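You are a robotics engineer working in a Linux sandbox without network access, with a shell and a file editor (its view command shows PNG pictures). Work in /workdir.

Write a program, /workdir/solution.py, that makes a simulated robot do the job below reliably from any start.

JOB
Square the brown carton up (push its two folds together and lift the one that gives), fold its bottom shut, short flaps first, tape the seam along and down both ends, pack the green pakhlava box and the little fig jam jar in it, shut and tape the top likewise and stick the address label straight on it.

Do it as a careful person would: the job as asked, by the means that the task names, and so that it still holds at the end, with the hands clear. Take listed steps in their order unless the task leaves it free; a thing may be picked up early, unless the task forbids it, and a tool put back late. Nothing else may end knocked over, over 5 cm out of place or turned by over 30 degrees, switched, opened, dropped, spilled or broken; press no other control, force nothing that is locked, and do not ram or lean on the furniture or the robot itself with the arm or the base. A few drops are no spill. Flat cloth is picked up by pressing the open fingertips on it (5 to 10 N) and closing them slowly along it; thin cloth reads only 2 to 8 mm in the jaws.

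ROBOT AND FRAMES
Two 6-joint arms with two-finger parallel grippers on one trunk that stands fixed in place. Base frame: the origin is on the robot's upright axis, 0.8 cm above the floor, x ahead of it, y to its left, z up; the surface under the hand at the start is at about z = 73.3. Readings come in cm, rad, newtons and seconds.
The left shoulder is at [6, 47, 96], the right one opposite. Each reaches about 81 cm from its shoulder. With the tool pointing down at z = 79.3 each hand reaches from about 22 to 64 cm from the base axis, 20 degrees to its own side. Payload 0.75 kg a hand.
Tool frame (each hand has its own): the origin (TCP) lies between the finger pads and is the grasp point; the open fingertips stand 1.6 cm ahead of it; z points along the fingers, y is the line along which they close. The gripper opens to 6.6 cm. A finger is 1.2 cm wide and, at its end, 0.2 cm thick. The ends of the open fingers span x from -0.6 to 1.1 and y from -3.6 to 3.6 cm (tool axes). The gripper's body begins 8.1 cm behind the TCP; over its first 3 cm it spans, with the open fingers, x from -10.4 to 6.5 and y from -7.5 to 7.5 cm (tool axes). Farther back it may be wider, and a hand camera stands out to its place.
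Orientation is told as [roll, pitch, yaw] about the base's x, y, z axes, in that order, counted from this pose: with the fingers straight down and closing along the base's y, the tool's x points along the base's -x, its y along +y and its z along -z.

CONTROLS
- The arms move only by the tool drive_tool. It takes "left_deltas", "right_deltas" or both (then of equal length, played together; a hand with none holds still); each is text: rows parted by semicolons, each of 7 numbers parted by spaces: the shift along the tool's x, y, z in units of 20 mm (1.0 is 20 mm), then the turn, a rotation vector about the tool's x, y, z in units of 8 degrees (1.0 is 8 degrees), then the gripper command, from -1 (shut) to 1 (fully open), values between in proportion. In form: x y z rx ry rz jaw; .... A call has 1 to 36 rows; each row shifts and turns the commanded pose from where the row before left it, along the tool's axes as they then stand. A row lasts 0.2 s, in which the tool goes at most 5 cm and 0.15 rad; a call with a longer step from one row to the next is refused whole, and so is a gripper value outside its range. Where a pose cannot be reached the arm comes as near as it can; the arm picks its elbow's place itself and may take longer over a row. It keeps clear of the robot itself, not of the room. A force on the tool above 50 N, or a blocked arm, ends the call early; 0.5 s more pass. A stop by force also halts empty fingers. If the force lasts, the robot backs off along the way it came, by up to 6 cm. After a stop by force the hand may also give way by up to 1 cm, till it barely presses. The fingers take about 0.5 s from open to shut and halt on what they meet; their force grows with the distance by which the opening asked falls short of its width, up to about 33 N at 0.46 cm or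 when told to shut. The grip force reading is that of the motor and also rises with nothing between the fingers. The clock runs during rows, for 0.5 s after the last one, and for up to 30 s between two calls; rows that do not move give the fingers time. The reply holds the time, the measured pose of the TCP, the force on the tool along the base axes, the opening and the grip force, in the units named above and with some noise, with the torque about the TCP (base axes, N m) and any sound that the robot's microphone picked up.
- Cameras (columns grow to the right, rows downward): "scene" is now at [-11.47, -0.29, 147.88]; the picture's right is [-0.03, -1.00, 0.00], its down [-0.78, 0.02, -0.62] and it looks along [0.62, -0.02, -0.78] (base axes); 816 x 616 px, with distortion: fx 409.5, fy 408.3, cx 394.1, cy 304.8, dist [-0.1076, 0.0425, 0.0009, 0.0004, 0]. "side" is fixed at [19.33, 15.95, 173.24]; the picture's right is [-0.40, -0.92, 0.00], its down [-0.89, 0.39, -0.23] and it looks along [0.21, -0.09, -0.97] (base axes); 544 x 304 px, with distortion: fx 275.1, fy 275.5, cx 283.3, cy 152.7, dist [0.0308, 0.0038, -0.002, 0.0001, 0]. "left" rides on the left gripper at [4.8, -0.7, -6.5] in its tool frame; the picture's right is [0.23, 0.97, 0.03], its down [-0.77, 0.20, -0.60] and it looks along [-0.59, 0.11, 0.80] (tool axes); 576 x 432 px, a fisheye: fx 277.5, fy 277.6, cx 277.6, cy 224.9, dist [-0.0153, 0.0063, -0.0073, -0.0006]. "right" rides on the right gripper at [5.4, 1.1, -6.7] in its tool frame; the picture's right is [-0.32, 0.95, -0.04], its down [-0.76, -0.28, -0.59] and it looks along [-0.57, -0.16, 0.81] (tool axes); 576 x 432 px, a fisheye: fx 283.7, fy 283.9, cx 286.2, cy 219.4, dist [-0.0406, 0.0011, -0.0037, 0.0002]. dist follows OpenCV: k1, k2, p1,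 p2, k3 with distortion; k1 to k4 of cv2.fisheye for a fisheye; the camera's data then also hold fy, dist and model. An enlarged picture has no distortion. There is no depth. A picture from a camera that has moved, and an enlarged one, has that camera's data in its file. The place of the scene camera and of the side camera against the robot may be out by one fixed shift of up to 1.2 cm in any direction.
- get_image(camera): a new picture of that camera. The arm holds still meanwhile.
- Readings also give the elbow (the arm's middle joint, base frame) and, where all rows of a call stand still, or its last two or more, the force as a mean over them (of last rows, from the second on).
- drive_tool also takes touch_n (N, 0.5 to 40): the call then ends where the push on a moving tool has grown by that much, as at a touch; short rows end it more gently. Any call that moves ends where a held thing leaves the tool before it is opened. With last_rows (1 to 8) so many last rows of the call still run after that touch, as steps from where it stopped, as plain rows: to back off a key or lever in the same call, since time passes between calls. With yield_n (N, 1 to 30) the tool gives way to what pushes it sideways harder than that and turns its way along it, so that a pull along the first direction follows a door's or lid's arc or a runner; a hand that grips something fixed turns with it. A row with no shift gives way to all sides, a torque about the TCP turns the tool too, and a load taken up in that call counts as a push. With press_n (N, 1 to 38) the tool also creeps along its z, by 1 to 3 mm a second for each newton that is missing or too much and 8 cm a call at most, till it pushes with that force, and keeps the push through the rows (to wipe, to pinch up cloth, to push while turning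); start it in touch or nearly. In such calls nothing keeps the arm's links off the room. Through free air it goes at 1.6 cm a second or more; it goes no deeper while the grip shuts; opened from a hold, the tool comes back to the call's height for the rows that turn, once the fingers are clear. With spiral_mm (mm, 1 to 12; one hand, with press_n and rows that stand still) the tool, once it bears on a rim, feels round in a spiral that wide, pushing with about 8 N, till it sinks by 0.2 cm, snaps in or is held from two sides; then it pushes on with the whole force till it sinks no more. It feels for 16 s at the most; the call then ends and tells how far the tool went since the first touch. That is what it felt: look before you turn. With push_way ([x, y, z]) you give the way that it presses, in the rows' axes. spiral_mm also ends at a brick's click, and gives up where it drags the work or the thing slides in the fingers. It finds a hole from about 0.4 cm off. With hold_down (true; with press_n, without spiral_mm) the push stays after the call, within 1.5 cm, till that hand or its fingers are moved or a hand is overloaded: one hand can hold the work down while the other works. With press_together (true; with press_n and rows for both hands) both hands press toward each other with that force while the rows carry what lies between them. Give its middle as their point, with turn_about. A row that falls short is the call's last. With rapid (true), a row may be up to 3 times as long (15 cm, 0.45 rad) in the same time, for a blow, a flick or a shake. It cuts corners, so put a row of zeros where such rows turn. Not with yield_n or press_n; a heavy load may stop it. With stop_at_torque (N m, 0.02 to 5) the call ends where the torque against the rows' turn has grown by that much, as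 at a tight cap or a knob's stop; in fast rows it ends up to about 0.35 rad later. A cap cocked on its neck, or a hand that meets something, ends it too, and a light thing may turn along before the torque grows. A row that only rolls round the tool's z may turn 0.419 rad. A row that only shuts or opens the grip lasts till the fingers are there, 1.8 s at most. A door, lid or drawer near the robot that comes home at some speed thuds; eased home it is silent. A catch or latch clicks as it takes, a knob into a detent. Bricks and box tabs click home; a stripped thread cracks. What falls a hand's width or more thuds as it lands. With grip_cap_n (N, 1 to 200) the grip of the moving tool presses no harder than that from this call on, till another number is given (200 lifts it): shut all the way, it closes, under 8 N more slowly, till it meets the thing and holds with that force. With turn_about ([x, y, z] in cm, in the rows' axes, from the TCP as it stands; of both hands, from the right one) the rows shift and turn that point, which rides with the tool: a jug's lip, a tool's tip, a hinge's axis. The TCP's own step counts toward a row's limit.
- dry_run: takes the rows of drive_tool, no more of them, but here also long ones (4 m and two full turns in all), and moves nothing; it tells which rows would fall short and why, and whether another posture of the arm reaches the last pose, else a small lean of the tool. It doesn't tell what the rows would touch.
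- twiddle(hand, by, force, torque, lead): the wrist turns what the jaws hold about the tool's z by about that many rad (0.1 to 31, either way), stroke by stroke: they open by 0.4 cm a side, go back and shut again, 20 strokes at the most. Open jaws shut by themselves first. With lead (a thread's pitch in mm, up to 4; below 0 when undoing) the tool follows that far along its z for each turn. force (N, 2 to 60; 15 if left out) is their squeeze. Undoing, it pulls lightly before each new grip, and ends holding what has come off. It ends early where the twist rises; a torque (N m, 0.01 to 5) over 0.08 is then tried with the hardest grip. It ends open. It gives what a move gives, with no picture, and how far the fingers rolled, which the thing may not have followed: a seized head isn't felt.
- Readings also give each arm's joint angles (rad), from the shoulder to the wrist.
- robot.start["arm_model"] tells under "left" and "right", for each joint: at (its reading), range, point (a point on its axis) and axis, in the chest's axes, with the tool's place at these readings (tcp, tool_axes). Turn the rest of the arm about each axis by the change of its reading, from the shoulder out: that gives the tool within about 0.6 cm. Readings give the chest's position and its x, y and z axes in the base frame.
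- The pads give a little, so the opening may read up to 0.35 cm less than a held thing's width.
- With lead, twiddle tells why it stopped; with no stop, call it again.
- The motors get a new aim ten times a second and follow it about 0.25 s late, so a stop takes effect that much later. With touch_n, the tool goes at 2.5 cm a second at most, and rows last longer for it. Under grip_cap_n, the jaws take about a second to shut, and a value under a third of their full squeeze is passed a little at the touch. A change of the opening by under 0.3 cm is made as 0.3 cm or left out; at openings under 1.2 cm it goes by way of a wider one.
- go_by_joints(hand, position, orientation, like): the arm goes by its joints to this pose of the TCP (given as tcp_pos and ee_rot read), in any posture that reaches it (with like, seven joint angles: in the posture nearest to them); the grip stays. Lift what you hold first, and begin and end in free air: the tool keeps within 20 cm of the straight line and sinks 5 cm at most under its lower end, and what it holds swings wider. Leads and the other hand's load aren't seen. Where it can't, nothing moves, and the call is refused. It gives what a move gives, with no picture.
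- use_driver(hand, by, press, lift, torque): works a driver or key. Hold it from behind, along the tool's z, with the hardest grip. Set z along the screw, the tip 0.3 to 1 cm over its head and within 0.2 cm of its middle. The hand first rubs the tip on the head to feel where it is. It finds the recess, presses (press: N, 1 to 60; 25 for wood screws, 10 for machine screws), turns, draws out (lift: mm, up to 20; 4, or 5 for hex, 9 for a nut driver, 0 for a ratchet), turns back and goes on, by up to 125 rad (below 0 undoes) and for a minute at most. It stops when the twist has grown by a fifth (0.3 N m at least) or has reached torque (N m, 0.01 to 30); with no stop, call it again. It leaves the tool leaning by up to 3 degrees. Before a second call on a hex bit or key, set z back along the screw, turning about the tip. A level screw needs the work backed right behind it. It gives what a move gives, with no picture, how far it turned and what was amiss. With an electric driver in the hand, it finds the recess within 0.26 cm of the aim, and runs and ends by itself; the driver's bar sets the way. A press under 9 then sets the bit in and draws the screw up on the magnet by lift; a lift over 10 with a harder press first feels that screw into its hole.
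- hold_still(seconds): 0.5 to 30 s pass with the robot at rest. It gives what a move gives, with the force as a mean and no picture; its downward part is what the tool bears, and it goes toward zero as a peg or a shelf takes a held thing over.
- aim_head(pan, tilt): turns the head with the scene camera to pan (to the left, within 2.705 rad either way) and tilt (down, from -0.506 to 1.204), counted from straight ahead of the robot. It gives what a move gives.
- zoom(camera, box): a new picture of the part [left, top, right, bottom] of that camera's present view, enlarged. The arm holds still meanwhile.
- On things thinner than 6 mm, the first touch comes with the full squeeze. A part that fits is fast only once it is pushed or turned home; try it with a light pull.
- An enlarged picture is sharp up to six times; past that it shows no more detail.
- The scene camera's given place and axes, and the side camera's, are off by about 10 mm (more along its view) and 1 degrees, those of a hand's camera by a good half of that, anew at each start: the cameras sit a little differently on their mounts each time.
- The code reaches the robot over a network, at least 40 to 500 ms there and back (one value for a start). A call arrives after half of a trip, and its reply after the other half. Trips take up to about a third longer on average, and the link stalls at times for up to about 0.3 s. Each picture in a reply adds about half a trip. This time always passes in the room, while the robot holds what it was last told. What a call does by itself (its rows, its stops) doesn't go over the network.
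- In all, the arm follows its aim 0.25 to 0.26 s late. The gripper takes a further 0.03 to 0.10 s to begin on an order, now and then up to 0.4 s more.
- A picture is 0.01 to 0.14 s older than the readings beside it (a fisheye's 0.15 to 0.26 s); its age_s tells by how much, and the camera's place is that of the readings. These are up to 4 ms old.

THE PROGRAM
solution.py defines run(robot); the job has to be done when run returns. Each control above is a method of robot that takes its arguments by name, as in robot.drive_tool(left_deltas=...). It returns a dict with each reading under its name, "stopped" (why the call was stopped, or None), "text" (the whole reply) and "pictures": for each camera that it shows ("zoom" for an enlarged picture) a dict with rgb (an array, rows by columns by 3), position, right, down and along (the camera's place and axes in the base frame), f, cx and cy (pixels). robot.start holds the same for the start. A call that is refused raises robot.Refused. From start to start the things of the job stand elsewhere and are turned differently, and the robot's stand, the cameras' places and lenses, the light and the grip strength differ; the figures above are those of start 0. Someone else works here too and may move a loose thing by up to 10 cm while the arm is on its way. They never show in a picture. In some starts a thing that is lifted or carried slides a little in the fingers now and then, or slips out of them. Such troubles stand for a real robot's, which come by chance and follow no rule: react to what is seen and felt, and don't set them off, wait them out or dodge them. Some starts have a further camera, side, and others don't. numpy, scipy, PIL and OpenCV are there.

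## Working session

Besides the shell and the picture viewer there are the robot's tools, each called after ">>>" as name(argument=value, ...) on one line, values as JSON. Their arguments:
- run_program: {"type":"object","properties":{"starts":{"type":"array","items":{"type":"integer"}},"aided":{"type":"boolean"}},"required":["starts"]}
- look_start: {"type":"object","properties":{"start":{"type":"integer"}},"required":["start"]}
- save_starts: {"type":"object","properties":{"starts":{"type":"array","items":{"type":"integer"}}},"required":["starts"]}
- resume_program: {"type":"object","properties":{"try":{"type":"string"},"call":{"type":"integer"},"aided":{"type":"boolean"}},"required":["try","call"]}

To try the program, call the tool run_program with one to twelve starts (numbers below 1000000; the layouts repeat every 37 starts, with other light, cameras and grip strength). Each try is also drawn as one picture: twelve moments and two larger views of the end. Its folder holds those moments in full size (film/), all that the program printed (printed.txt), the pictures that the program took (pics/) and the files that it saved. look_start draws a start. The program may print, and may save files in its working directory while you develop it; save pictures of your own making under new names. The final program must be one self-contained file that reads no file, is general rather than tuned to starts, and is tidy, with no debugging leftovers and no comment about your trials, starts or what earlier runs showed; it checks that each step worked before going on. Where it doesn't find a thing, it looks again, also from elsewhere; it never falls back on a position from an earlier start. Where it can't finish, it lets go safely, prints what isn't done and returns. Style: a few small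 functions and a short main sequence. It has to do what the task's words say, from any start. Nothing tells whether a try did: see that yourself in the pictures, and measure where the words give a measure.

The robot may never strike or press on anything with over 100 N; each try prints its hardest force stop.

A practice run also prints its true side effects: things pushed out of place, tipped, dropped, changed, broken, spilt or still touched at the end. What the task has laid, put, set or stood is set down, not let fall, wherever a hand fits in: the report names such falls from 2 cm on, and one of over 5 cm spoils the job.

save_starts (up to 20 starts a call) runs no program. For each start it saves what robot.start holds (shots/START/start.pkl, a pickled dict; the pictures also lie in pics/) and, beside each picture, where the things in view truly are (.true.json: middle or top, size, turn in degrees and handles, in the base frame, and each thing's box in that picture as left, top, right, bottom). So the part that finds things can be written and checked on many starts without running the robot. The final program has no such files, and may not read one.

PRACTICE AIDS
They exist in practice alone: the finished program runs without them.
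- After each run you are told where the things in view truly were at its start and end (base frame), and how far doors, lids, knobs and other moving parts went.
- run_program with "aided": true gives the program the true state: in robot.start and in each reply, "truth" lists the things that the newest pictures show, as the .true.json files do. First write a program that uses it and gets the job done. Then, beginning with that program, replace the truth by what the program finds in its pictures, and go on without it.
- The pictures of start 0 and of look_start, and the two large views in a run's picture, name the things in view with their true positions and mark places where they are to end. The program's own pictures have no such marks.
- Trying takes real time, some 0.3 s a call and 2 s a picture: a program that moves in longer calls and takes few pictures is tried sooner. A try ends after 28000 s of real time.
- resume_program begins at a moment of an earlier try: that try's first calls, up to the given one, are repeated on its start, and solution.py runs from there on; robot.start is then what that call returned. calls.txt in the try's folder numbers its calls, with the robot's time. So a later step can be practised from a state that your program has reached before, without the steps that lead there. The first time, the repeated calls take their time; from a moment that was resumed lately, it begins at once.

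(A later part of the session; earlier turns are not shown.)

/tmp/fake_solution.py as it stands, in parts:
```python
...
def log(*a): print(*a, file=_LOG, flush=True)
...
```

>>> run_program(starts=[1,4,10,11,13,14,16,19], aided=true)

```text
start 1: the program ran to its end; ended at 738 s after 371 calls; force stops 0; side effects: pc gun is still touched; picture: runs/072_start1/film.png
truly, at the start (base frame, cm): brown carton middle [42.8, -10.7, 73.9], turned -57.0 degrees; green pakhlava box middle [35.9, 30.3, 75.5], turned 13.0 degrees; brown carton inside top [39.1, -13.1, 81.6], turned -57.0 degrees; little fig jam jar middle [33.2, 11.1, 76.3], turned -67.0 degrees; address label middle [51.0, 21.1, 81.3], turned -85.0 degrees; brown carton left bottom flap middle [33.8, -12.4, 74.6], turned to 0.0 degrees (shut 90.0, open 0.0); brown carton front bottom flap middle [35.4, -15.6, 73.9], turned to 0.0 degrees (shut 90.0, open 0.0); brown carton left wall middle [40.9, -7.7, 74.6], turned to 2.0 degrees (shut 90.0, open 0.0); brown carton left top flap middle [48.0, -3.1, 74.6], turned to 0.0 degrees (shut 90.0, open 0.0); brown carton front top flap middle [50.2, -5.8, 73.9], turned to 0.0 degrees (shut 90.0, open 0.0); brown carton back bottom flap middle [43.6, -28.1, 74.8], turned to 0.0 degrees (shut 90.0, open 0.0); brown carton back wall middle [51.1, -23.2, 74.8], turned to 178.0 degrees (shut 90.0, open 0.0); brown carton back top flap middle [58.5, -18.3, 74.8], turned to 0.0 degrees (shut 90.0, open 0.0); label feeder middle [53.6, 21.4, 77.5], turned -85.0 degrees
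truly, at the end (base frame, cm): brown carton middle [45.7, -14.8, 79.0], turned -54.0 degrees; green pakhlava box middle [37.3, -16.6, 76.2], turned -55.0 degrees; brown carton inside top [39.5, -19.2, 74.5], turned -54.0 degrees; little fig jam jar middle [43.2, -24.9, 77.0], turned -69.0 degrees; address label middle [51.0, 21.1, 81.3], turned -85.0 degrees; red tape gun middle [34.9, -20.8, 113.9], turned -54.0 degrees; brown carton left top flap middle [35.2, -13.3, 83.7], turned to 90.0 degrees (shut 90.0, open 0.0); brown carton front top flap middle [42.6, -17.0, 84.0], turned to 90.3 degrees (shut 90.0, open 0.0); brown carton left wall middle [32.9, -10.2, 79.0], turned to 89.7 degrees (shut 90.0, open 0.0); brown carton back top flap middle [36.3, -21.6, 84.0], turned to 90.3 degrees (shut 90.0, open 0.0); brown carton right top flap middle [43.8, -25.3, 83.7], turned to 90.0 degrees (shut 90.0, open 0.0); brown carton left bottom flap middle [35.2, -13.3, 74.3], turned to 89.7 degrees (shut 90.0, open 0.0); brown carton front bottom flap middle [42.6, -17.0, 73.9], turned to 90.0 degrees (shut 90.0, open 0.0); brown carton back wall middle [33.2, -23.8, 79.0], turned to 90.3 degrees (shut 90.0, open 0.0); brown carton back bottom flap middle [36.3, -21.6, 73.9], turned to 90.0 degrees (shut 90.0, open 0.0); brown carton right wall middle [46.0, -28.4, 79.0], turned to 89.7 degrees (shut 90.0, open 0.0)
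truly, parts that move: brown carton left bottom flap turns from 90 (shut) to 0 (open) degrees: 0 at the start, 0 to 114.1 on the way, 89.7 at the end; brown carton front bottom flap turns from 90 (shut) to 0 (open) degrees: 0 at the start, 0 to 90.3 on the way, 90 at the end; brown carton left wall turns from 90 (shut) to 0 (open) degrees: 2 at the start, 2 to 135 on the way, 89.7 at the end; brown carton left top flap turns from 90 (shut) to 0 (open) degrees: 0 at the start, 0 to 118.2 on the way, 90 at the end; brown carton front top flap turns from 90 (shut) to 0 (open) degrees: 0 at the start, -38.3 to 90.3 on the way, 90.3 at the end; brown carton back bottom flap turns from 90 (shut) to 0 (open) degrees: 0 at the start, 0 to 90.3 on the way, 90 at the end; brown carton back wall turns from 90 (shut) to 0 (open) degrees: 178 at the start, 45 to 178 on the way, 90.3 at the end; brown carton back top flap turns from 90 (shut) to 0 (open) degrees: 0 at the start, -31.8 to 90.3 on the way, 90.3 at the end

start 4: the program ran to its end; ended at 418 s after 171 calls; force stops 2, the hardest at 50 N; side effects: pc gun is still touched; picture: runs/072_start4/film.png
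truly, at the start (base frame, cm): brown carton middle [44.1, -4.7, 73.7], turned -77.0 degrees; green pakhlava box middle [38.1, 22.9, 75.2], turned 15.0 degrees; brown carton inside top [39.7, -5.7, 81.3], turned -77.0 degrees; little fig jam jar middle [43.4, 16.3, 75.9], turned -79.0 degrees; address label middle [53.4, 21.8, 81.0], turned -97.0 degrees; label feeder middle [56.0, 21.5, 77.2], turned -97.0 degrees; brown carton left bottom flap middle [35.0, -3.1, 74.3], turned to 0.0 degrees (shut 90.0, open 0.0); brown carton front bottom flap middle [35.4, -6.7, 73.7], turned to 0.0 degrees (shut 90.0, open 0.0); brown carton left wall middle [43.3, -1.3, 74.3], turned to 2.0 degrees (shut 90.0, open 0.0); brown carton back bottom flap middle [38.7, -21.3, 74.6], turned to 0.0 degrees (shut 90.0, open 0.0); brown carton back wall middle [47.3, -19.4, 74.6], turned to 178.0 degrees (shut 90.0, open 0.0); brown carton left top flap middle [51.6, 0.5, 74.3], turned to 0.0 degrees (shut 90.0, open 0.0); brown carton front top flap middle [52.8, -2.8, 73.7], turned to 0.0 degrees (shut 90.0, open 0.0); brown carton back top flap middle [56.0, -17.4, 74.6], turned to 0.0 degrees (shut 90.0, open 0.0)
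truly, at the end (base frame, cm): brown carton middle [35.9, -14.7, 86.1], turned -57.0 degrees; green pakhlava box middle [38.1, 22.9, 75.2], turned 15.0 degrees; brown carton inside top [42.3, -10.5, 90.6], turned -57.0 degrees; little fig jam jar middle [43.4, 16.3, 75.9], turned -79.0 degrees; address label middle [53.4, 21.8, 81.0], turned -97.0 degrees; red tape gun middle [27.7, 9.2, 96.1], turned -58.0 degrees; brown carton left bottom flap middle [38.4, -4.4, 90.8], turned to 90.0 degrees (shut 90.0, open 0.0); brown carton back bottom flap middle [45.6, -8.5, 91.2], turned to 90.3 degrees (shut 90.0, open 0.0); brown carton back wall middle [48.9, -6.4, 86.1], turned to 90.3 degrees (shut 90.0, open 0.0); brown carton left wall middle [36.3, -1.1, 86.1], turned to 89.7 degrees (shut 90.0, open 0.0); brown carton front bottom flap middle [39.1, -12.6, 91.2], turned to 90.3 degrees (shut 90.0, open 0.0); brown carton right bottom flap middle [46.4, -16.7, 90.8], turned to 90.0 degrees (shut 90.0, open 0.0); brown carton left top flap middle [36.3, -1.1, 77.6], turned to -0.0 degrees (shut 90.0, open 0.0); brown carton back top flap middle [48.8, -6.4, 77.2], turned to 0.1 degrees (shut 90.0, open 0.0); brown carton right wall middle [48.4, -20.0, 86.1], turned to 89.7 degrees (shut 90.0, open 0.0); label feeder middle [56.0, 21.5, 77.2], turned -97.0 degrees
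truly, parts that move: brown carton left bottom flap turns from 90 (shut) to 0 (open) degrees: 0 at the start, 0 to 117.3 on the way, 90 at the end; brown carton front bottom flap turns from 90 (shut) to 0 (open) degrees: 0 at the start, -0.5 to 90.4 on the way, 90.3 at the end; brown carton left wall turns from 90 (shut) to 0 (open) degrees: 2 at the start, 2 to 135 on the way, 89.7 at the end; brown carton back bottom flap turns from 90 (shut) to 0 (open) degrees: 0 at the start, -0.6 to 90.3 on the way, 90.3 at the end; brown carton back wall turns from 90 (shut) to 0 (open) degrees: 178 at the start, 45 to 178 on the way, 90.3 at the end; brown carton left top flap turns from 90 (shut) to 0 (open) degrees: 0 at the start, 0 to 0 on the way, -0 at the end; brown carton front top flap turns from 90 (shut) to 0 (open) degrees: 0 at the start, -0.3 to 1.3 on the way, 0.7 at the end; brown carton back top flap turns from 90 (shut) to 0 (open) degrees: 0 at the start, -0.1 to 0.6 on the way, 0.1 at the end

start 10: the program ran to its end; ended at 395 s after 165 calls; force stops 3, the hardest at 50 N; side effects: pc gun is still touched; picture: runs/072_start10/film.png
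truly, at the start (base frame, cm): brown carton middle [39.6, -3.4, 74.8], turned -69.0 degrees; green pakhlava box middle [35.1, 33.6, 76.3], turned -26.0 degrees; brown carton inside top [35.4, -5.0, 82.5], turned -69.0 degrees; little fig jam jar middle [33.6, 25.4, 77.3], turned -101.0 degrees; address label middle [53.6, 29.5, 82.2], turned -85.0 degrees; brown carton left bottom flap middle [30.4, -3.1, 75.5], turned to 0.0 degrees (shut 90.0, open 0.0); brown carton front bottom flap middle [31.3, -6.6, 74.8], turned to 0.0 degrees (shut 90.0, open 0.0); brown carton left wall middle [38.4, -0.1, 75.5], turned to 2.0 degrees (shut 90.0, open 0.0); label feeder middle [56.2, 29.7, 78.4], turned -85.0 degrees; brown carton back bottom flap middle [36.6, -20.6, 75.7], turned to 0.0 degrees (shut 90.0, open 0.0); brown carton back wall middle [44.9, -17.5, 75.7], turned to 178.0 degrees (shut 90.0, open 0.0); brown carton left top flap middle [46.3, 2.8, 75.5], turned to 0.0 degrees (shut 90.0, open 0.0); brown carton front top flap middle [47.9, -0.3, 74.8], turned to 0.0 degrees (shut 90.0, open 0.0); brown carton back top flap middle [53.2, -14.3, 75.7], turned to 0.0 degrees (shut 90.0, open 0.0)
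truly, at the end (base frame, cm): brown carton middle [35.7, -16.1, 87.3], turned -55.0 degrees; green pakhlava box middle [35.1, 33.6, 76.3], turned -26.0 degrees; brown carton inside top [42.0, -11.7, 91.8], turned -55.0 degrees; little fig jam jar middle [33.6, 25.4, 77.3], turned -101.0 degrees; address label middle [53.6, 29.5, 82.2], turned -85.0 degrees; red tape gun middle [23.4, 8.6, 102.5], turned -56.0 degrees; brown carton left bottom flap middle [37.8, -5.6, 92.0], turned to 90.0 degrees (shut 90.0, open 0.0); brown carton back bottom flap middle [45.2, -9.4, 92.4], turned to 90.3 degrees (shut 90.0, open 0.0); brown carton back wall middle [48.3, -7.2, 87.3], turned to 89.9 degrees (shut 90.0, open 0.0); brown carton left wall middle [35.6, -2.5, 87.3], turned to 90.1 degrees (shut 90.0, open 0.0); brown carton front bottom flap middle [38.9, -13.9, 92.4], turned to 90.3 degrees (shut 90.0, open 0.0); brown carton right bottom flap middle [46.2, -17.7, 92.0], turned to 90.0 degrees (shut 90.0, open 0.0); brown carton left top flap middle [35.6, -2.5, 78.8], turned to 0.0 degrees (shut 90.0, open 0.0); brown carton back top flap middle [48.2, -7.3, 78.4], turned to 2.0 degrees (shut 90.0, open 0.0); brown carton right wall middle [48.4, -20.8, 87.3], turned to 90.1 degrees (shut 90.0, open 0.0); brown carton front top flap middle [35.8, -16.0, 78.4], turned to 1.6 degrees (shut 90.0, open 0.0)
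truly, parts that move: brown carton left bottom flap turns from 90 (shut) to 0 (open) degrees: 0 at the start, 0 to 117.9 on the way, 90 at the end; brown carton front bottom flap turns from 90 (shut) to 0 (open) degrees: 0 at the start, -1.4 to 90.3 on the way, 90.3 at the end; brown carton left wall turns from 90 (shut) to 0 (open) degrees: 2 at the start, 2 to 135 on the way, 90.1 at the end; brown carton back bottom flap turns from 90 (shut) to 0 (open) degrees: 0 at the start, -1 to 90.3 on the way, 90.3 at the end; brown carton back wall turns from 90 (shut) to 0 (open) degrees: 178 at the start, 45 to 178 on the way, 89.9 at the end; brown carton left top flap turns from 90 (shut) to 0 (open) degrees: 0 at the start, 0 to 0 on the way, 0 at the end; brown carton front top flap turns from 90 (shut) to 0 (open) degrees: 0 at the start, -0.7 to 5.3 on the way, 1.6 at the end; brown carton back top flap turns from 90 (shut) to 0 (open) degrees: 0 at the start, -0.4 to 3.7 on the way, 2 at the end

start 11: the program ran to its end; ended at 644 s after 321 calls; force stops 2, the hardest at 50 N; side effects: pc gun is still touched; picture: runs/072_start11/film.png
truly, at the start (base frame, cm): brown carton middle [46.3, -9.0, 73.3], turned -101.0 degrees; green pakhlava box middle [44.0, 29.9, 74.7], turned -10.0 degrees; brown carton inside top [41.9, -8.1, 81.0], turned -101.0 degrees; little fig jam jar middle [44.6, 20.8, 75.6], turned -114.0 degrees; address label middle [59.9, 21.0, 80.6], turned -87.0 degrees; brown carton left bottom flap middle [38.7, -3.9, 73.9], turned to 0.0 degrees (shut 90.0, open 0.0); brown carton front bottom flap middle [37.6, -7.2, 73.3], turned to 0.0 degrees (shut 90.0, open 0.0); brown carton left wall middle [47.0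, -5.5, 73.9], turned to 2.0 degrees (shut 90.0, open 0.0); brown carton back bottom flap middle [34.6, -21.9, 74.2], turned to 0.0 degrees (shut 90.0, open 0.0); brown carton back wall middle [43.3, -23.7, 74.2], turned to 178.0 degrees (shut 90.0, open 0.0); brown carton left top flap middle [55.3, -7.2, 73.9], turned to 0.0 degrees (shut 90.0, open 0.0); label feeder middle [62.5, 21.1, 76.9], turned -87.0 degrees; brown carton front top flap middle [55.0, -10.7, 73.3], turned to 0.0 degrees (shut 90.0, open 0.0); brown carton back top flap middle [52.0, -25.4, 74.2], turned to 0.0 degrees (shut 90.0, open 0.0)
truly, at the end (base frame, cm): brown carton middle [48.4, -8.8, 78.4], turned -59.0 degrees; green pakhlava box middle [40.1, -9.6, 75.4], turned -57.0 degrees; brown carton inside top [41.8, -12.7, 73.9], turned -59.0 degrees; little fig jam jar middle [45.4, -19.1, 76.4], turned -132.0 degrees; address label middle [59.9, 21.0, 80.6], turned -87.0 degrees; red tape gun middle [26.8, 7.2, 89.6], turned -58.0 degrees; brown carton left top flap middle [38.0, -6.3, 83.0], turned to 90.0 degrees (shut 90.0, open 0.0); brown carton front top flap middle [45.1, -10.7, 83.4], turned to 90.3 degrees (shut 90.0, open 0.0); brown carton left wall middle [36.1, -3.0, 78.4], turned to 90.2 degrees (shut 90.0, open 0.0); brown carton back top flap middle [38.4, -14.6, 83.4], turned to 90.3 degrees (shut 90.0, open 0.0); brown carton right top flap middle [45.5, -19.0, 83.0], turned to 90.0 degrees (shut 90.0, open 0.0); brown carton left bottom flap middle [38.0, -6.3, 73.7], turned to 89.7 degrees (shut 90.0, open 0.0); brown carton front bottom flap middle [45.1, -10.7, 73.3], turned to 90.0 degrees (shut 90.0, open 0.0); brown carton back wall middle [35.1, -16.5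, 78.4], turned to 89.8 degrees (shut 90.0, open 0.0); brown carton back bottom flap middle [38.4, -14.6, 73.3], turned to 90.0 degrees (shut 90.0, open 0.0); brown carton right wall middle [47.4, -22.3, 78.4], turned to 90.2 degrees (shut 90.0, open 0.0)
truly, parts that move: brown carton left bottom flap turns from 90 (shut) to 0 (open) degrees: 0 at the start, 0 to 116.7 on the way, 89.7 at the end; brown carton front bottom flap turns from 90 (shut) to 0 (open) degrees: 0 at the start, 0 to 90.3 on the way, 90 at the end; brown carton left wall turns from 90 (shut) to 0 (open) degrees: 2 at the start, 2 to 135 on the way, 90.2 at the end; brown carton back bottom flap turns from 90 (shut) to 0 (open) degrees: 0 at the start, -0.9 to 90.3 on the way, 90 at the end; brown carton back wall turns from 90 (shut) to 0 (open) degrees: 178 at the start, 45 to 178 on the way, 89.8 at the end; brown carton left top flap turns from 90 (shut) to 0 (open) degrees: 0 at the start, 0 to 116.7 on the way, 90 at the end; brown carton front top flap turns from 90 (shut) to 0 (open) degrees: 0 at the start, -37.7 to 90.3 on the way, 90.3 at the end; brown carton back top flap turns from 90 (shut) to 0 (open) degrees: 0 at the start, -32.3 to 90.3 on the way, 90.3 at the end

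start 13: the program ran to its end; ended at 664 s after 321 calls; force stops 0; side effects: pc gun is still touched; picture: runs/072_start13/film.png
truly, at the start (base frame, cm): brown carton middle [47.1, -12.5, 74.9], turned -80.0 degrees; green pakhlava box middle [45.2, 28.7, 76.5], turned -8.0 degrees; brown carton inside top [42.7, -13.3, 82.6], turned -80.0 degrees; little fig jam jar middle [46.3, 12.4, 77.3], turned -118.0 degrees; address label middle [58.4, 23.8, 82.2], turned -89.0 degrees; brown carton left bottom flap middle [38.1, -10.6, 75.6], turned to 0.0 degrees (shut 90.0, open 0.0); brown carton front bottom flap middle [38.4, -14.1, 74.9], turned to 0.0 degrees (shut 90.0, open 0.0); brown carton left wall middle [46.5, -9.1, 75.6], turned to 2.0 degrees (shut 90.0, open 0.0); brown carton back bottom flap middle [41.0, -28.9, 75.8], turned to 0.0 degrees (shut 90.0, open 0.0); brown carton left top flap middle [54.9, -7.6, 75.6], turned to 0.0 degrees (shut 90.0, open 0.0); brown carton back wall middle [49.8, -27.3, 75.8], turned to 178.0 degrees (shut 90.0, open 0.0); brown carton front top flap middle [55.9, -11.0, 74.9], turned to 0.0 degrees (shut 90.0, open 0.0); brown carton back top flap middle [58.5, -25.7, 75.8], turned to 0.0 degrees (shut 90.0, open 0.0); label feeder middle [61.0, 23.8, 78.5], turned -89.0 degrees
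truly, at the end (base frame, cm): brown carton middle [51.5, -8.9, 80.0], turned -52.0 degrees; green pakhlava box middle [43.3, -10.8, 77.2], turned -51.0 degrees; brown carton inside top [45.4, -13.6, 75.5], turned -52.0 degrees; little fig jam jar middle [49.1, -17.9, 78.1], turned 102.0 degrees; address label middle [58.4, 23.8, 82.2], turned -89.0 degrees; red tape gun middle [52.7, -26.5, 107.5], turned -27.0 degrees; brown carton left top flap middle [40.8, -7.8, 84.6], turned to 90.0 degrees (shut 90.0, open 0.0); brown carton front top flap middle [48.5, -11.2, 85.0], turned to 90.3 degrees (shut 90.0, open 0.0); brown carton back top flap middle [42.3, -15.9, 85.0], turned to 90.3 degrees (shut 90.0, open 0.0); brown carton right top flap middle [50.0, -19.3, 84.6], turned to 90.0 degrees (shut 90.0, open 0.0); brown carton left wall middle [38.5, -4.7, 80.0], turned to 90.5 degrees (shut 90.0, open 0.0); brown carton right wall middle [52.3, -22.3, 80.0], turned to 90.5 degrees (shut 90.0, open 0.0); brown carton back wall middle [39.3, -18.2, 80.0], turned to 89.5 degrees (shut 90.0, open 0.0); brown carton left bottom flap middle [40.8, -7.8, 75.3], turned to 89.7 degrees (shut 90.0, open 0.0); brown carton front bottom flap middle [48.5, -11.2, 74.9], turned to 90.0 degrees (shut 90.0, open 0.0); brown carton back bottom flap middle [42.3, -15.9, 74.9], turned to 90.0 degrees (shut 90.0, open 0.0)
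truly, parts that move: brown carton left bottom flap turns from 90 (shut) to 0 (open) degrees: 0 at the start, 0 to 117.2 on the way, 89.7 at the end; brown carton front bottom flap turns from 90 (shut) to 0 (open) degrees: 0 at the start, 0 to 90.3 on the way, 90 at the end; brown carton left wall turns from 90 (shut) to 0 (open) degrees: 2 at the start, 2 to 135 on the way, 90.5 at the end; brown carton back bottom flap turns from 90 (shut) to 0 (open) degrees: 0 at the start, -0.3 to 90.3 on the way, 90 at the end; brown carton left top flap turns from 90 (shut) to 0 (open) degrees: 0 at the start, 0 to 117.3 on the way, 90 at the end; brown carton back wall turns from 90 (shut) to 0 (open) degrees: 178 at the start, 45 to 178 on the way, 89.5 at the end; brown carton front top flap turns from 90 (shut) to 0 (open) degrees: 0 at the start, -42.3 to 90.3 on the way, 90.3 at the end; brown carton back top flap turns from 90 (shut) to 0 (open) degrees: 0 at the start, -35.2 to 90.3 on the way, 90.3 at the end

start 14: the program ran to its end; ended at 436 s after 218 calls; force stops 0; side effects: none; picture: runs/072_start14/film.png
truly, at the start (base frame, cm): brown carton middle [39.8, -10.5, 75.1], turned -86.0 degrees; green pakhlava box middle [32.1, 34.8, 76.6], turned -40.0 degrees; brown carton inside top [35.3, -10.8, 82.8], turned -86.0 degrees; little fig jam jar middle [36.2, 17.4, 77.6], turned -115.0 degrees; address label middle [49.2, 23.6, 82.5], turned -67.0 degrees; brown carton left bottom flap middle [31.0, -7.6, 75.8], turned to 0.0 degrees (shut 90.0, open 0.0); brown carton left wall middle [39.5, -7.0, 75.8], turned to 2.0 degrees (shut 90.0, open 0.0); brown carton front bottom flap middle [30.9, -11.2, 75.1], turned to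 0.0 degrees (shut 90.0, open 0.0); brown carton left top flap middle [48.0, -6.3, 75.8], turned to 0.0 degrees (shut 90.0, open 0.0); brown carton front top flap middle [48.6, -9.8, 75.1], turned to 0.0 degrees (shut 90.0, open 0.0); brown carton back bottom flap middle [32.1, -26.1, 76.0], turned to 0.0 degrees (shut 90.0, open 0.0); brown carton back wall middle [40.9, -25.4, 76.0], turned to 178.0 degrees (shut 90.0, open 0.0); brown carton back top flap middle [49.8, -24.7, 76.0], turned to 0.0 degrees (shut 90.0, open 0.0); label feeder middle [51.6, 24.6, 78.7], turned -67.0 degrees; carton leaflet middle [76.3, 0.2, 88.2], turned -85.0 degrees
truly, at the end (base frame, cm): brown carton middle [37.3, 2.5, 80.2], turned -46.0 degrees; green pakhlava box middle [29.0, -0.3, 77.3], turned -50.0 degrees; brown carton inside top [31.7, -2.7, 75.7], turned -46.0 degrees; little fig jam jar middle [34.2, 15.3, 77.6], turned -117.0 degrees; address label middle [49.2, 23.6, 82.5], turned -67.0 degrees; brown carton front top flap middle [38.2, 3.4, 88.9], turned to -18.7 degrees (shut 90.0, open 0.0); brown carton left top flap middle [24.0, 5.4, 88.7], turned to 0.0 degrees (shut 90.0, open 0.0); brown carton left wall middle [24.0, 5.4, 80.2], turned to 90.0 degrees (shut 90.0, open 0.0); brown carton left bottom flap middle [26.6, 2.6, 75.5], turned to 89.9 degrees (shut 90.0, open 0.0); brown carton front bottom flap middle [34.5, -0.1, 75.1], turned to 90.2 degrees (shut 90.0, open 0.0); label feeder middle [51.6, 24.6, 78.7], turned -67.0 degrees; brown carton back bottom flap middle [28.9, -5.4, 75.1], turned to 90.2 degrees (shut 90.0, open 0.0); brown carton back top flap middle [25.2, -8.9, 88.9], turned to -18.9 degrees (shut 90.0, open 0.0); brown carton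 back wall middle [26.1, -8.0, 80.2], turned to 90.0 degrees (shut 90.0, open 0.0); brown carton right top flap middle [39.4, -10.8, 88.7], turned to 0.0 degrees (shut 90.0, open 0.0); brown carton right bottom flap middle [36.8, -8.1, 75.5], turned to 89.9 degrees (shut 90.0, open 0.0)
truly, parts that move: brown carton left bottom flap turns from 90 (shut) to 0 (open) degrees: 0 at the start, 0 to 114.9 on the way, 89.9 at the end; brown carton left wall turns from 90 (shut) to 0 (open) degrees: 2 at the start, 2 to 135 on the way, 90 at the end; brown carton front bottom flap turns from 90 (shut) to 0 (open) degrees: 0 at the start, -4.3 to 90.3 on the way, 90.2 at the end; brown carton left top flap turns from 90 (shut) to 0 (open) degrees: 0 at the start, 0 to 0 on the way, 0 at the end; brown carton front top flap turns from 90 (shut) to 0 (open) degrees: 0 at the start, -37.3 to 4.3 on the way, -18.7 at the end; brown carton back bottom flap turns from 90 (shut) to 0 (open) degrees: 0 at the start, 0 to 90.3 on the way, 90.2 at the end; brown carton back wall turns from 90 (shut) to 0 (open) degrees: 178 at the start, 45 to 178 on the way, 90 at the end; brown carton back top flap turns from 90 (shut) to 0 (open) degrees: 0 at the start, -37.6 to 1.6 on the way, -18.9 at the end

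start 16: the program ran to its end; ended at 475 s after 224 calls; force stops 0; side effects: pc gun is still touched; picture: runs/072_start16/film.png
truly, at the start (base frame, cm): brown carton middle [36.6, -17.8, 75.1], turned -86.0 degrees; green pakhlava box middle [38.4, 21.8, 76.7], turned -22.0 degrees; brown carton inside top [32.2, -18.2, 82.8], turned -86.0 degrees; little fig jam jar middle [36.1, 7.7, 77.5], turned -101.0 degrees; address label middle [52.0, 14.7, 82.5], turned -96.0 degrees; brown carton left wall middle [36.3, -14.3, 75.8], turned to 2.0 degrees (shut 90.0, open 0.0); brown carton left top flap middle [44.8, -13.7, 75.8], turned to 0.0 degrees (shut 90.0, open 0.0); brown carton left bottom flap middle [27.9, -15.0, 75.8], turned to 0.0 degrees (shut 90.0, open 0.0); brown carton front top flap middle [45.5, -17.1, 75.1], turned to 0.0 degrees (shut 90.0, open 0.0); brown carton front bottom flap middle [27.7, -18.5, 75.1], turned to 0.0 degrees (shut 90.0, open 0.0); brown carton back wall middle [37.8, -32.8, 76.1], turned to 178.0 degrees (shut 90.0, open 0.0); brown carton back top flap middle [46.6, -32.1, 76.1], turned to 0.0 degrees (shut 90.0, open 0.0); brown carton back bottom flap middle [28.9, -33.5, 76.1], turned to 0.0 degrees (shut 90.0, open 0.0); carton leaflet middle [72.2, -20.8, 88.2], turned -96.0 degrees; red tape gun middle [39.6, -53.7, 77.9], turned 61.0 degrees; label feeder middle [54.6, 14.4, 78.7], turned -96.0 degrees
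truly, at the end (base frame, cm): brown carton middle [34.4, -14.6, 87.6], turned -44.0 degrees; green pakhlava box middle [38.4, 21.8, 76.7], turned -22.0 degrees; brown carton inside top [39.7, -9.1, 92.1], turned -44.0 degrees; little fig jam jar middle [36.1, 7.7, 77.5], turned -101.0 degrees; address label middle [52.0, 14.7, 82.5], turned -96.0 degrees; red tape gun middle [37.0, -12.9, 123.7], turned -32.0 degrees; brown carton left bottom flap middle [34.4, -4.0, 92.3], turned to 90.0 degrees (shut 90.0, open 0.0); brown carton back bottom flap middle [42.4, -6.3, 92.7], turned to 90.1 degrees (shut 90.0, open 0.0); brown carton left wall middle [31.6, -1.4, 87.6], turned to 90.0 degrees (shut 90.0, open 0.0); brown carton back wall middle [45.0, -3.5, 87.6], turned to 90.0 degrees (shut 90.0, open 0.0); brown carton front bottom flap middle [37.0, -11.9, 92.7], turned to 90.3 degrees (shut 90.0, open 0.0); brown carton right bottom flap middle [45.0, -14.1, 92.3], turned to 90.0 degrees (shut 90.0, open 0.0); brown carton left top flap middle [31.6, -1.3, 79.1], turned to -0.0 degrees (shut 90.0, open 0.0); brown carton back top flap middle [45.0, -3.5, 78.7], turned to 0.3 degrees (shut 90.0, open 0.0); brown carton right wall middle [47.8, -16.8, 87.6], turned to 90.0 degrees (shut 90.0, open 0.0); label feeder middle [54.6, 14.4, 78.7], turned -96.0 degrees
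truly, parts that move: brown carton left wall turns from 90 (shut) to 0 (open) degrees: 2 at the start, 2 to 135 on the way, 90 at the end; brown carton left top flap turns from 90 (shut) to 0 (open) degrees: 0 at the start, 0 to 0 on the way, -0 at the end; brown carton left bottom flap turns from 90 (shut) to 0 (open) degrees: 0 at the start, 0 to 114.5 on the way, 90 at the end; brown carton front top flap turns from 90 (shut) to 0 (open) degrees: 0 at the start, -0.6 to 1.3 on the way, -0.1 at the end; brown carton front bottom flap turns from 90 (shut) to 0 (open) degrees: 0 at the start, 0 to 90.3 on the way, 90.3 at the end; brown carton back wall turns from 90 (shut) to 0 (open) degrees: 178 at the start, 45 to 178 on the way, 90 at the end; brown carton back top flap turns from 90 (shut) to 0 (open) degrees: 0 at the start, -0.4 to 0.9 on the way, 0.3 at the end; brown carton back bottom flap turns from 90 (shut) to 0 (open) degrees: 0 at the start, -1.5 to 90.3 on the way, 90.1 at the end

start 19: the program ran to its end; ended at 504 s after 263 calls; force stops 0; side effects: none; picture: runs/072_start19/film.png
truly, at the start (base frame, cm): brown carton middle [35.8, -1.9, 73.4], turned -77.0 degrees; green pakhlava box middle [32.8, 35.6, 74.9], turned -9.0 degrees; brown carton inside top [31.4, -2.9, 81.1], turned -77.0 degrees; little fig jam jar middle [37.6, 24.9, 75.8], turned -67.0 degrees; address label middle [49.4, 33.5, 80.7], turned -84.0 degrees; brown carton left bottom flap middle [26.7, -0.4, 74.1], turned to 0.0 degrees (shut 90.0, open 0.0); brown carton front bottom flap middle [27.1, -3.9, 73.4], turned to 0.0 degrees (shut 90.0, open 0.0); brown carton left wall middle [35.0, 1.5, 74.1], turned to 2.0 degrees (shut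 90.0, open 0.0); brown carton left top flap middle [43.3, 3.5, 74.1], turned to 0.0 degrees (shut 90.0, open 0.0); brown carton back bottom flap middle [30.5, -18.5, 74.3], turned to 0.0 degrees (shut 90.0, open 0.0); brown carton front top flap middle [44.4, 0.1, 73.4], turned to 0.0 degrees (shut 90.0, open 0.0); brown carton back wall middle [39.2, -16.5, 74.3], turned to 178.0 degrees (shut 90.0, open 0.0); label feeder middle [51.9, 33.7, 77.0], turned -84.0 degrees; brown carton back top flap middle [47.8, -14.5, 74.3], turned to 0.0 degrees (shut 90.0, open 0.0)
truly, at the end (base frame, cm): brown carton middle [44.2, 1.7, 78.5], turned -63.0 degrees; green pakhlava box middle [35.7, 2.0, 75.6], turned -63.0 degrees; brown carton inside top [37.3, -1.7, 74.0], turned -63.0 degrees; little fig jam jar middle [38.3, 26.1, 75.8], turned -66.0 degrees; address label middle [49.4, 33.5, 80.7], turned -84.0 degrees; label feeder middle [51.9, 33.7, 77.0], turned -84.0 degrees; brown carton left top flap middle [32.3, 8.3, 87.0], turned to -0.0 degrees (shut 90.0, open 0.0); brown carton left wall middle [32.3, 8.3, 78.5], turned to 89.9 degrees (shut 90.0, open 0.0); brown carton front top flap middle [45.1, 2.2, 87.2], turned to -16.3 degrees (shut 90.0, open 0.0); brown carton left bottom flap middle [34.0, 4.8, 73.8], turned to 89.9 degrees (shut 90.0, open 0.0); brown carton front bottom flap middle [40.7, 0.0, 73.4], turned to 90.2 degrees (shut 90.0, open 0.0); brown carton back top flap middle [29.5, -5.7, 87.2], turned to -16.1 degrees (shut 90.0, open 0.0); brown carton back bottom flap middle [33.8, -3.5, 73.4], turned to 90.2 degrees (shut 90.0, open 0.0); brown carton back wall middle [30.4, -5.2, 78.5], turned to 90.1 degrees (shut 90.0, open 0.0); brown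 carton right bottom flap middle [40.6, -8.3, 73.8], turned to 89.9 degrees (shut 90.0, open 0.0); brown carton right top flap middle [42.3, -11.7, 87.0], turned to 0.0 degrees (shut 90.0, open 0.0)
truly, parts that move: brown carton left bottom flap turns from 90 (shut) to 0 (open) degrees: 0 at the start, 0 to 112.6 on the way, 89.9 at the end; brown carton front bottom flap turns from 90 (shut) to 0 (open) degrees: 0 at the start, -0.3 to 90.3 on the way, 90.2 at the end; brown carton left wall turns from 90 (shut) to 0 (open) degrees: 2 at the start, 2 to 135 on the way, 89.9 at the end; brown carton left top flap turns from 90 (shut) to 0 (open) degrees: 0 at the start, 0 to 0 on the way, -0 at the end; brown carton back bottom flap turns from 90 (shut) to 0 (open) degrees: 0 at the start, -0.4 to 90.3 on the way, 90.2 at the end; brown carton front top flap turns from 90 (shut) to 0 (open) degrees: 0 at the start, -33.5 to 0.8 on the way, -16.3 at the end; brown carton back wall turns from 90 (shut) to 0 (open) degrees: 178 at the start, 45 to 178 on the way, 90.1 at the end; brown carton back top flap turns from 90 (shut) to 0 (open) degrees: 0 at the start, -33.2 to 1.7 on the way, -16.1 at the end
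```

```bash
cd /workdir; cat > sm.sh <<'EOF'
#!/bin/bash
# sm.sh RUN : retries, failures, key facts
cd /workdir; for d in runs/$1*; do echo "== $d"; awk '/^STEP/{s=$2} /RETRY|FAILED|DONE|gun: |NO TRUTH|WALLS/{print s": "$0}' $d/log.txt | sed -E 's/the move was cut short: //; s/; the commanded pose is now the measured one//; s/\(the readings are from after the stop\)//; s/ +/ /g' | cut -c1-${W:-170}; done
EOF
chmod +x sm.sh; ./sm.sh 072
```

```text
== runs/072_start1
square: RETRY the carton did not open
btape: gun: roller off 0.5,1.4,-0.1 grip -3.0,-2.0,0.6
t2: RETRY out of reach
t2: WALLS out of reach
jar: RETRY the fingers missed the little fig jam jar
jar: RETRY the fingers missed the little fig jam jar
ttape: NO TRUTH red tape gun
ttape: gun: roller off 0.2,-0.0,0.2 grip -2.7,-2.0,0.8
ttape: RETRY the tape did not run out all the way
ttape: gun: roller off 0.0,0.2,-0.2 grip -2.9,-2.0,0.8
ttape: RETRY the tape did not run out all the way
ttape: gun: roller off 0.2,0.2,-0.2 grip -3.1,-2.1,0.8
ttape: RETRY the tape did not run out all the way
ttape: FAILED ttape Trouble(Trouble('the tape did not run out all the way')) [('attempt', 1013)]
== runs/072_start10
btape: gun: roller off 0.8,4.3,0.4 grip -2.8,-2.4,1.5
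btape: RETRY stopped in row 36 (right hand): the force on the tool passed its limit at 50 N 
btape: RETRY stopped in row 4 (right hand): the force on the tool passed its limit at 50 N 
btape: gun: roller off -0.3,0.3,-0.0 grip -2.9,-2.4,1.5
btape: RETRY stopped in row 36 (right hand): the force on the tool passed its limit at 50 N 
btape: FAILED btape Trouble(Trouble('stopped in row 36 (right hand): the force on the tool passed its limit at 50 N ')) [('attempt', 1013)]
== runs/072_start11
btape: gun: roller off -0.1,0.5,0.0 grip -2.9,-1.7,1.6
ttape: NO TRUTH red tape gun
ttape: gun: roller off 0.0,0.4,0.2 grip -2.6,-1.6,1.3
ttape: RETRY the tape did not run out all the way
ttape: gun: roller off -0.3,0.4,-0.5 grip -3.1,-1.6,1.3
ttape: RETRY the tape did not run out all the way
ttape: gun: roller off 0.2,0.0,-0.1 grip -3.2,-1.5,1.3
ttape: RETRY stopped in row 36 (right hand): the force on the tool passed its limit at 50 N (hand on the robot's body)
ttape: FAILED ttape Trouble(Trouble("stopped in row 36 (right hand): the force on the tool passed its limit at 50 N (hand on the robot's body)")) [('attempt', 1013)]
== runs/072_start13
btape: gun: roller off -1.1,7.5,1.1 grip -2.4,-1.4,1.4
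ttape: NO TRUTH red tape gun
ttape: gun: roller off -0.4,2.1,0.3 grip -2.4,-1.6,1.5
ttape: RETRY the tape did not run out all the way
ttape: gun: roller off -0.1,1.0,-0.4 grip -2.8,-1.5,1.4
ttape: RETRY the tape did not run out all the way
ttape: RETRY out of reach
ttape: FAILED ttape Trouble(Trouble('out of reach')) [('attempt', 1013)]
== runs/072_start14
btape: gun: roller off -0.3,5.0,-0.4 grip -3.1,-1.4,-0.4
jar: RETRY the fingers missed the little fig jam jar
jar: RETRY the fingers missed the little fig jam jar
jar: RETRY the fingers missed the little fig jam jar
jar: FAILED jar Trouble(Trouble('the fingers missed the little fig jam jar')) [('attempt', 1013)]
== runs/072_start16
survey: RETRY out of reach
btape: NO TRUTH red tape gun
btape: gun: roller off -0.6,6.6,0.7 grip -2.5,-1.3,1.5
btape: RETRY the tape did not run out all the way
btape: gun: roller off -0.7,0.2,-0.1 grip -2.6,-1.2,1.6
btape: RETRY the tape did not run out all the way
btape: gun: roller off 0.0,-1.2,-0.4 grip -2.6,-0.8,1.7
btape: RETRY the tape did not run out all the way
btape: FAILED btape Trouble(Trouble('the tape did not run out all the way')) [('attempt', 1013)]
== runs/072_start19
bfar: RETRY out of reach
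bfar: RETRY out of reach
btape: gun: roller off 0.2,0.5,0.7 grip -2.3,-2.2,1.6
box: RETRY the fingers missed the green pakhlava box
jar: RETRY the fingers missed the little fig jam jar
jar: RETRY the fingers missed the little fig jam jar
jar: RETRY the fingers missed the little fig jam jar
jar: FAILED jar Trouble(Trouble('the fingers missed the little fig jam jar')) [('attempt', 1013)]
== runs/072_start4
btape: gun: roller off -0.1,1.6,0.4 grip -2.4,-1.5,1.7
btape: RETRY out of reach
btape: gun: roller off 0.3,-0.3,0.1 grip -2.3,-1.6,1.8
btape: RETRY out of reach
btape: gun: roller off 0.0,-0.9,0.1 grip -2.3,-1.7,1.7
btape: RETRY stopped in row 36 (right hand): the force on the tool passed its limit at 50 N 
btape: FAILED btape Trouble(Trouble('stopped in row 36 (right hand): the force on the tool passed its limit at 50 N ')) [('attempt', 1013)]
```

```bash
cd /workdir; f() { sed -n "/STEP $2 /,/STEP $3 /p" runs/072_start$1/log.txt | grep 'roll:\|RETRY' | head -$4 | sed -E 's/  \. //; s/roll:[0-9]+ r //; s/ w2\.[0-9]//; s/heard: //; s/stopped in.*/STOP/; s/right hand out of reach, approached as far as the arm can//' | cut -c1-130 | tr '\n' '|'; echo; }; for s in 1 11 13; do echo "$s top"; f $s ttape label 7; done; for s in 1 4 10 11 13 14 16 19; do echo "$s bot"; f $s btape t2 9; done
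```

```text
1 top
327 e=0.4,-1.1,-0.0 r4 F=4,-3,-12 rip, snap, rip|328 e=0.9,-1.2,0.0 r2 F=-5,-16,5 rip, rip, rip|330 e=-1.0,0.5,0.1 r3 F=-2,16,-9 rip, rip, rip, rip, rip|331 e=-1.4,0.8,0.0 r3 F=-4,14,-10|332 e=-1.4,0.9,0.3 r3 F=-2,0,3|333 e=-1.0,0.6,-0.1 r3 F=-3,12,-10 snap, rip|RETRY the tape did not run out all the way|
11 top
281 e=0.8,-1.5,-0.1 r3 F=4,-3,-12 rip|282 e=0.2,-0.4,-0.5 r2 F=-4,-9,2 snap, rip, rip|284 e=-1.2,0.5,0.2 r4 F=-0,19,-10 rip, rip, snap, rip|285 e=-1.8,0.9,0.5 r4 F=-1,20,-9|286 e=-2.1,1.0,0.4 r4 F=-3,7,1 rip, snap, rip|RETRY the tape did not run out all the way|297 e=0.9,-1.4,0.0 r4 F=6,-2,-11 rip, snap, rip|
13 top
283 e=1.0,-1.6,0.0 r3 F=6,-4,-10 rip|284 e=0.3,-0.2,-0.0 r2 F=-2,-7,2 snap, rip, rip, rip|286 e=-0.4,0.3,0.0 r2 F=-1,21,-11 rip, rip, rip|287 e=-1.0,0.6,0.3 r3 F=-2,21,-9 rip|288 e=-1.2,0.6,0.3 r2 F=-2,3,-0|289 e=-1.0,0.4,-0.2 r3 F=0,16,-9|290 e=-1.2,0.7,0.0 r3 F=-2,15,-7 snap|
1 bot
150 e=0.7,-1.3,-0.1 r4 F=6,-2,-10 rip|151 e=0.4,-0.5,-0.0 r2 F=-3,-7,2 rip, rip, rip|153 e=-1.1,0.5,-0.1 r3 F=-4,17,-7 rip, rip, rip, rip|154 e=-1.1,0.5,-0.0 r3 F=-3,15,-7|155 e=-1.2,0.6,-0.1 r2 F=-2,3,-0|156 e=-0.7,0.4,-0.4 r3 F=0,14,-7|157 e=-1.2,0.7,-0.3 r3 F=-2,13,-5 snap|
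4 bot
136 e=0.7,-1.1,0.2 r3 F=3,0,-8|137 e=0.0,0.0,0.0 r0 F=1,-4,10 : row 14 (row 14: the arm can't take that pose from this posture; short by 1.2 cm and 0.14 rad) rip|RETRY the move was cut short: out of reach|150 e=1.1,-1.7,0.1 r4 F=5,-3,-7 rip|151 e=0.0,0.0,0.0 r0 F=1,-2,9 : row 13 (row 13: the arm can't take that pose from this posture; short by 1.4 cm and 0.14 rad) rip|RETRY the move was cut short: out of reach|164 e=1.0,-1.7,-0.2 r5 F=6,-5,-11 rip|165 e=0.3,-0.2,-0.4 r1 F=-3,-10,-1 rip, rip, rip|167 e=0.0,0.0,0.0 r0 F=-0,-15,-3 rip, rip, rip STOP|
10 bot
136 e=1.0,-1.3,-0.1 r4 F=4,-2,-10|137 e=0.5,-0.4,0.0 r2 F=-2,-8,1 rip, rip, rip|139 e=0.0,0.0,0.0 r0 F=-0,-15,-4 rip, rip, rip STOP|RETRY the move was cut short: STOP|RETRY the move was cut short: STOP|158 e=1.0,-1.7,0.0 r4 F=6,-2,-10 rip|159 e=0.4,-0.3,0.0 r2 F=-2,-7,1 rip, rip, rip|161 e=0.0,0.0,0.0 r0 F=1,-15,-4 rip, rip, rip, rip, rip STOP|RETRY the move was cut short: STOP|
11 bot
135 e=0.8,-1.3,0.1 r4 F=4,-3,-9|136 e=0.1,-0.1,-0.1 r1 F=-2,-7,-0 rip, rip, rip|138 e=-1.4,0.6,0.2 r3 F=-1,20,-7 rip, rip, rip, rip, rip|139 e=-2.1,1.0,0.6 r4 F=-2,21,-6|140 e=-2.2,1.0,0.3 r4 F=-4,5,2 rip|141 e=-1.5,0.7,0.1 r4 F=0,16,-8 snap|
13 bot
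135 e=0.9,-1.4,0.0 r3 F=5,-0,-9|136 e=0.3,-0.3,-0.4 r2 F=-3,-8,-2 rip, rip, rip, rip|138 e=-1.2,0.6,-0.1 r3 F=-2,14,-1 rip, rip, rip, rip|139 e=-1.8,0.9,0.2 r4 F=-3,-8,-3|140 e=-3.0,1.4,2.5 r6 F=-6,25,7|141 e=-3.1,1.7,3.5 r6 F=-4,20,13|142 e=-2.5,1.6,4.2 r6 F=-3,18,17|143 e=-1.8,1.0,2.3 r6 F=-2,5,-1 snap|
14 bot
125 e=0.8,-0.9,0.2 r3 F=5,-2,-9|126 e=0.5,-0.6,-0.3 r2 F=-2,-12,-2 rip, rip, rip|128 e=-1.0,0.5,-0.3 r3 F=-3,25,-5 rip, rip, rip|129 e=-1.5,0.7,0.1 r4 F=-5,26,-5 rip|130 e=-1.4,0.7,-0.0 r3 F=-4,23,-5|131 e=-1.1,0.6,-0.1 r2 F=-3,17,-4 snap|
16 bot
174 e=0.9,-1.2,-0.0 r2 F=4,-2,-11|175 e=-0.1,-0.2,-1.0 r1 F=-2,-8,-7 rip, rip|177 e=-1.4,0.5,-0.5 r2 F=-2,-3,-5 snap|178 e=-1.7,0.6,0.0 r3 F=-1,-15,-5|179 e=-1.8,0.6,0.2 r3 F=-4,27,-4 rip|180 e=-1.8,0.7,0.0 r3 F=-3,21,-3 rip, snap|RETRY the tape did not run out all the way|191 e=0.9,-1.3,-0.1 r3 F=5,-2,-10|192 e=-0.2,-0.0,-1.1 r2 F=-4,-10,-7 rip, rip|
19 bot
159 e=0.7,-1.2,-0.1 r4 F=4,-4,-11 rip|160 e=0.8,-0.9,0.1 r1 F=-4,-11,4 rip, rip, rip|162 e=-1.3,0.8,0.0 r4 F=-0,24,-8 rip, rip, rip, rip, rip|163 e=-1.7,1.1,0.1 r4 F=-1,23,-8|164 e=-1.8,1.2,-0.1 r3 F=-3,7,-1 rip|165 e=-1.3,0.8,-0.2 r3 F=0,17,-8|166 e=-1.6,1.1,0.0 r3 F=0,17,-4 snap|
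```

```bash
cd /workdir && ls runs/072_start11/v29*.jpg runs/072_start1/v3[34]*.jpg runs/072_start13/v29*.jpg runs/072_start16/v18*.jpg runs/072*/w*.jpg | tr '\n' ' '; python3 - <<'EOF'
import cv2,numpy as np,glob
ims=[]
for f in [sorted(glob.glob(p))[0] for p in ('runs/072_start11/v29*.jpg','runs/072_start1/v33[4-9].jpg','runs/072_start13/v29*.jpg','runs/072_start16/v18*.jpg')]:
    im=cv2.imread(f)[90:530,190:630]; ims.append(cv2.resize(im,(320,320),interpolation=cv2.INTER_AREA))
w=[cv2.resize(cv2.imread(f),(320,320),interpolation=cv2.INTER_AREA) for f in sorted(glob.glob('runs/072*/w*.jpg'))[:4]]
cv2.imwrite('m.png',np.uint8(np.clip(np.vstack([np.hstack(ims),np.hstack(w)])*1.25,0,255)))
EOF
```

```text
runs/072_start1/v339.jpg runs/072_start1/v341.jpg runs/072_start1/v342.jpg runs/072_start1/w167r.jpg runs/072_start11/v292.jpg runs/072_start11/v294.jpg runs/072_start11/v295.jpg runs/072_start11/w151r.jpg runs/072_start13/v296.jpg runs/072_start13/v298.jpg runs/072_start13/v299.jpg runs/072_start13/w153r.jpg runs/072_start14/w141r.jpg runs/072_start16/v186.jpg runs/072_start16/v188.jpg runs/072_start16/v189.jpg runs/072_start19/w177r.jpg 
```

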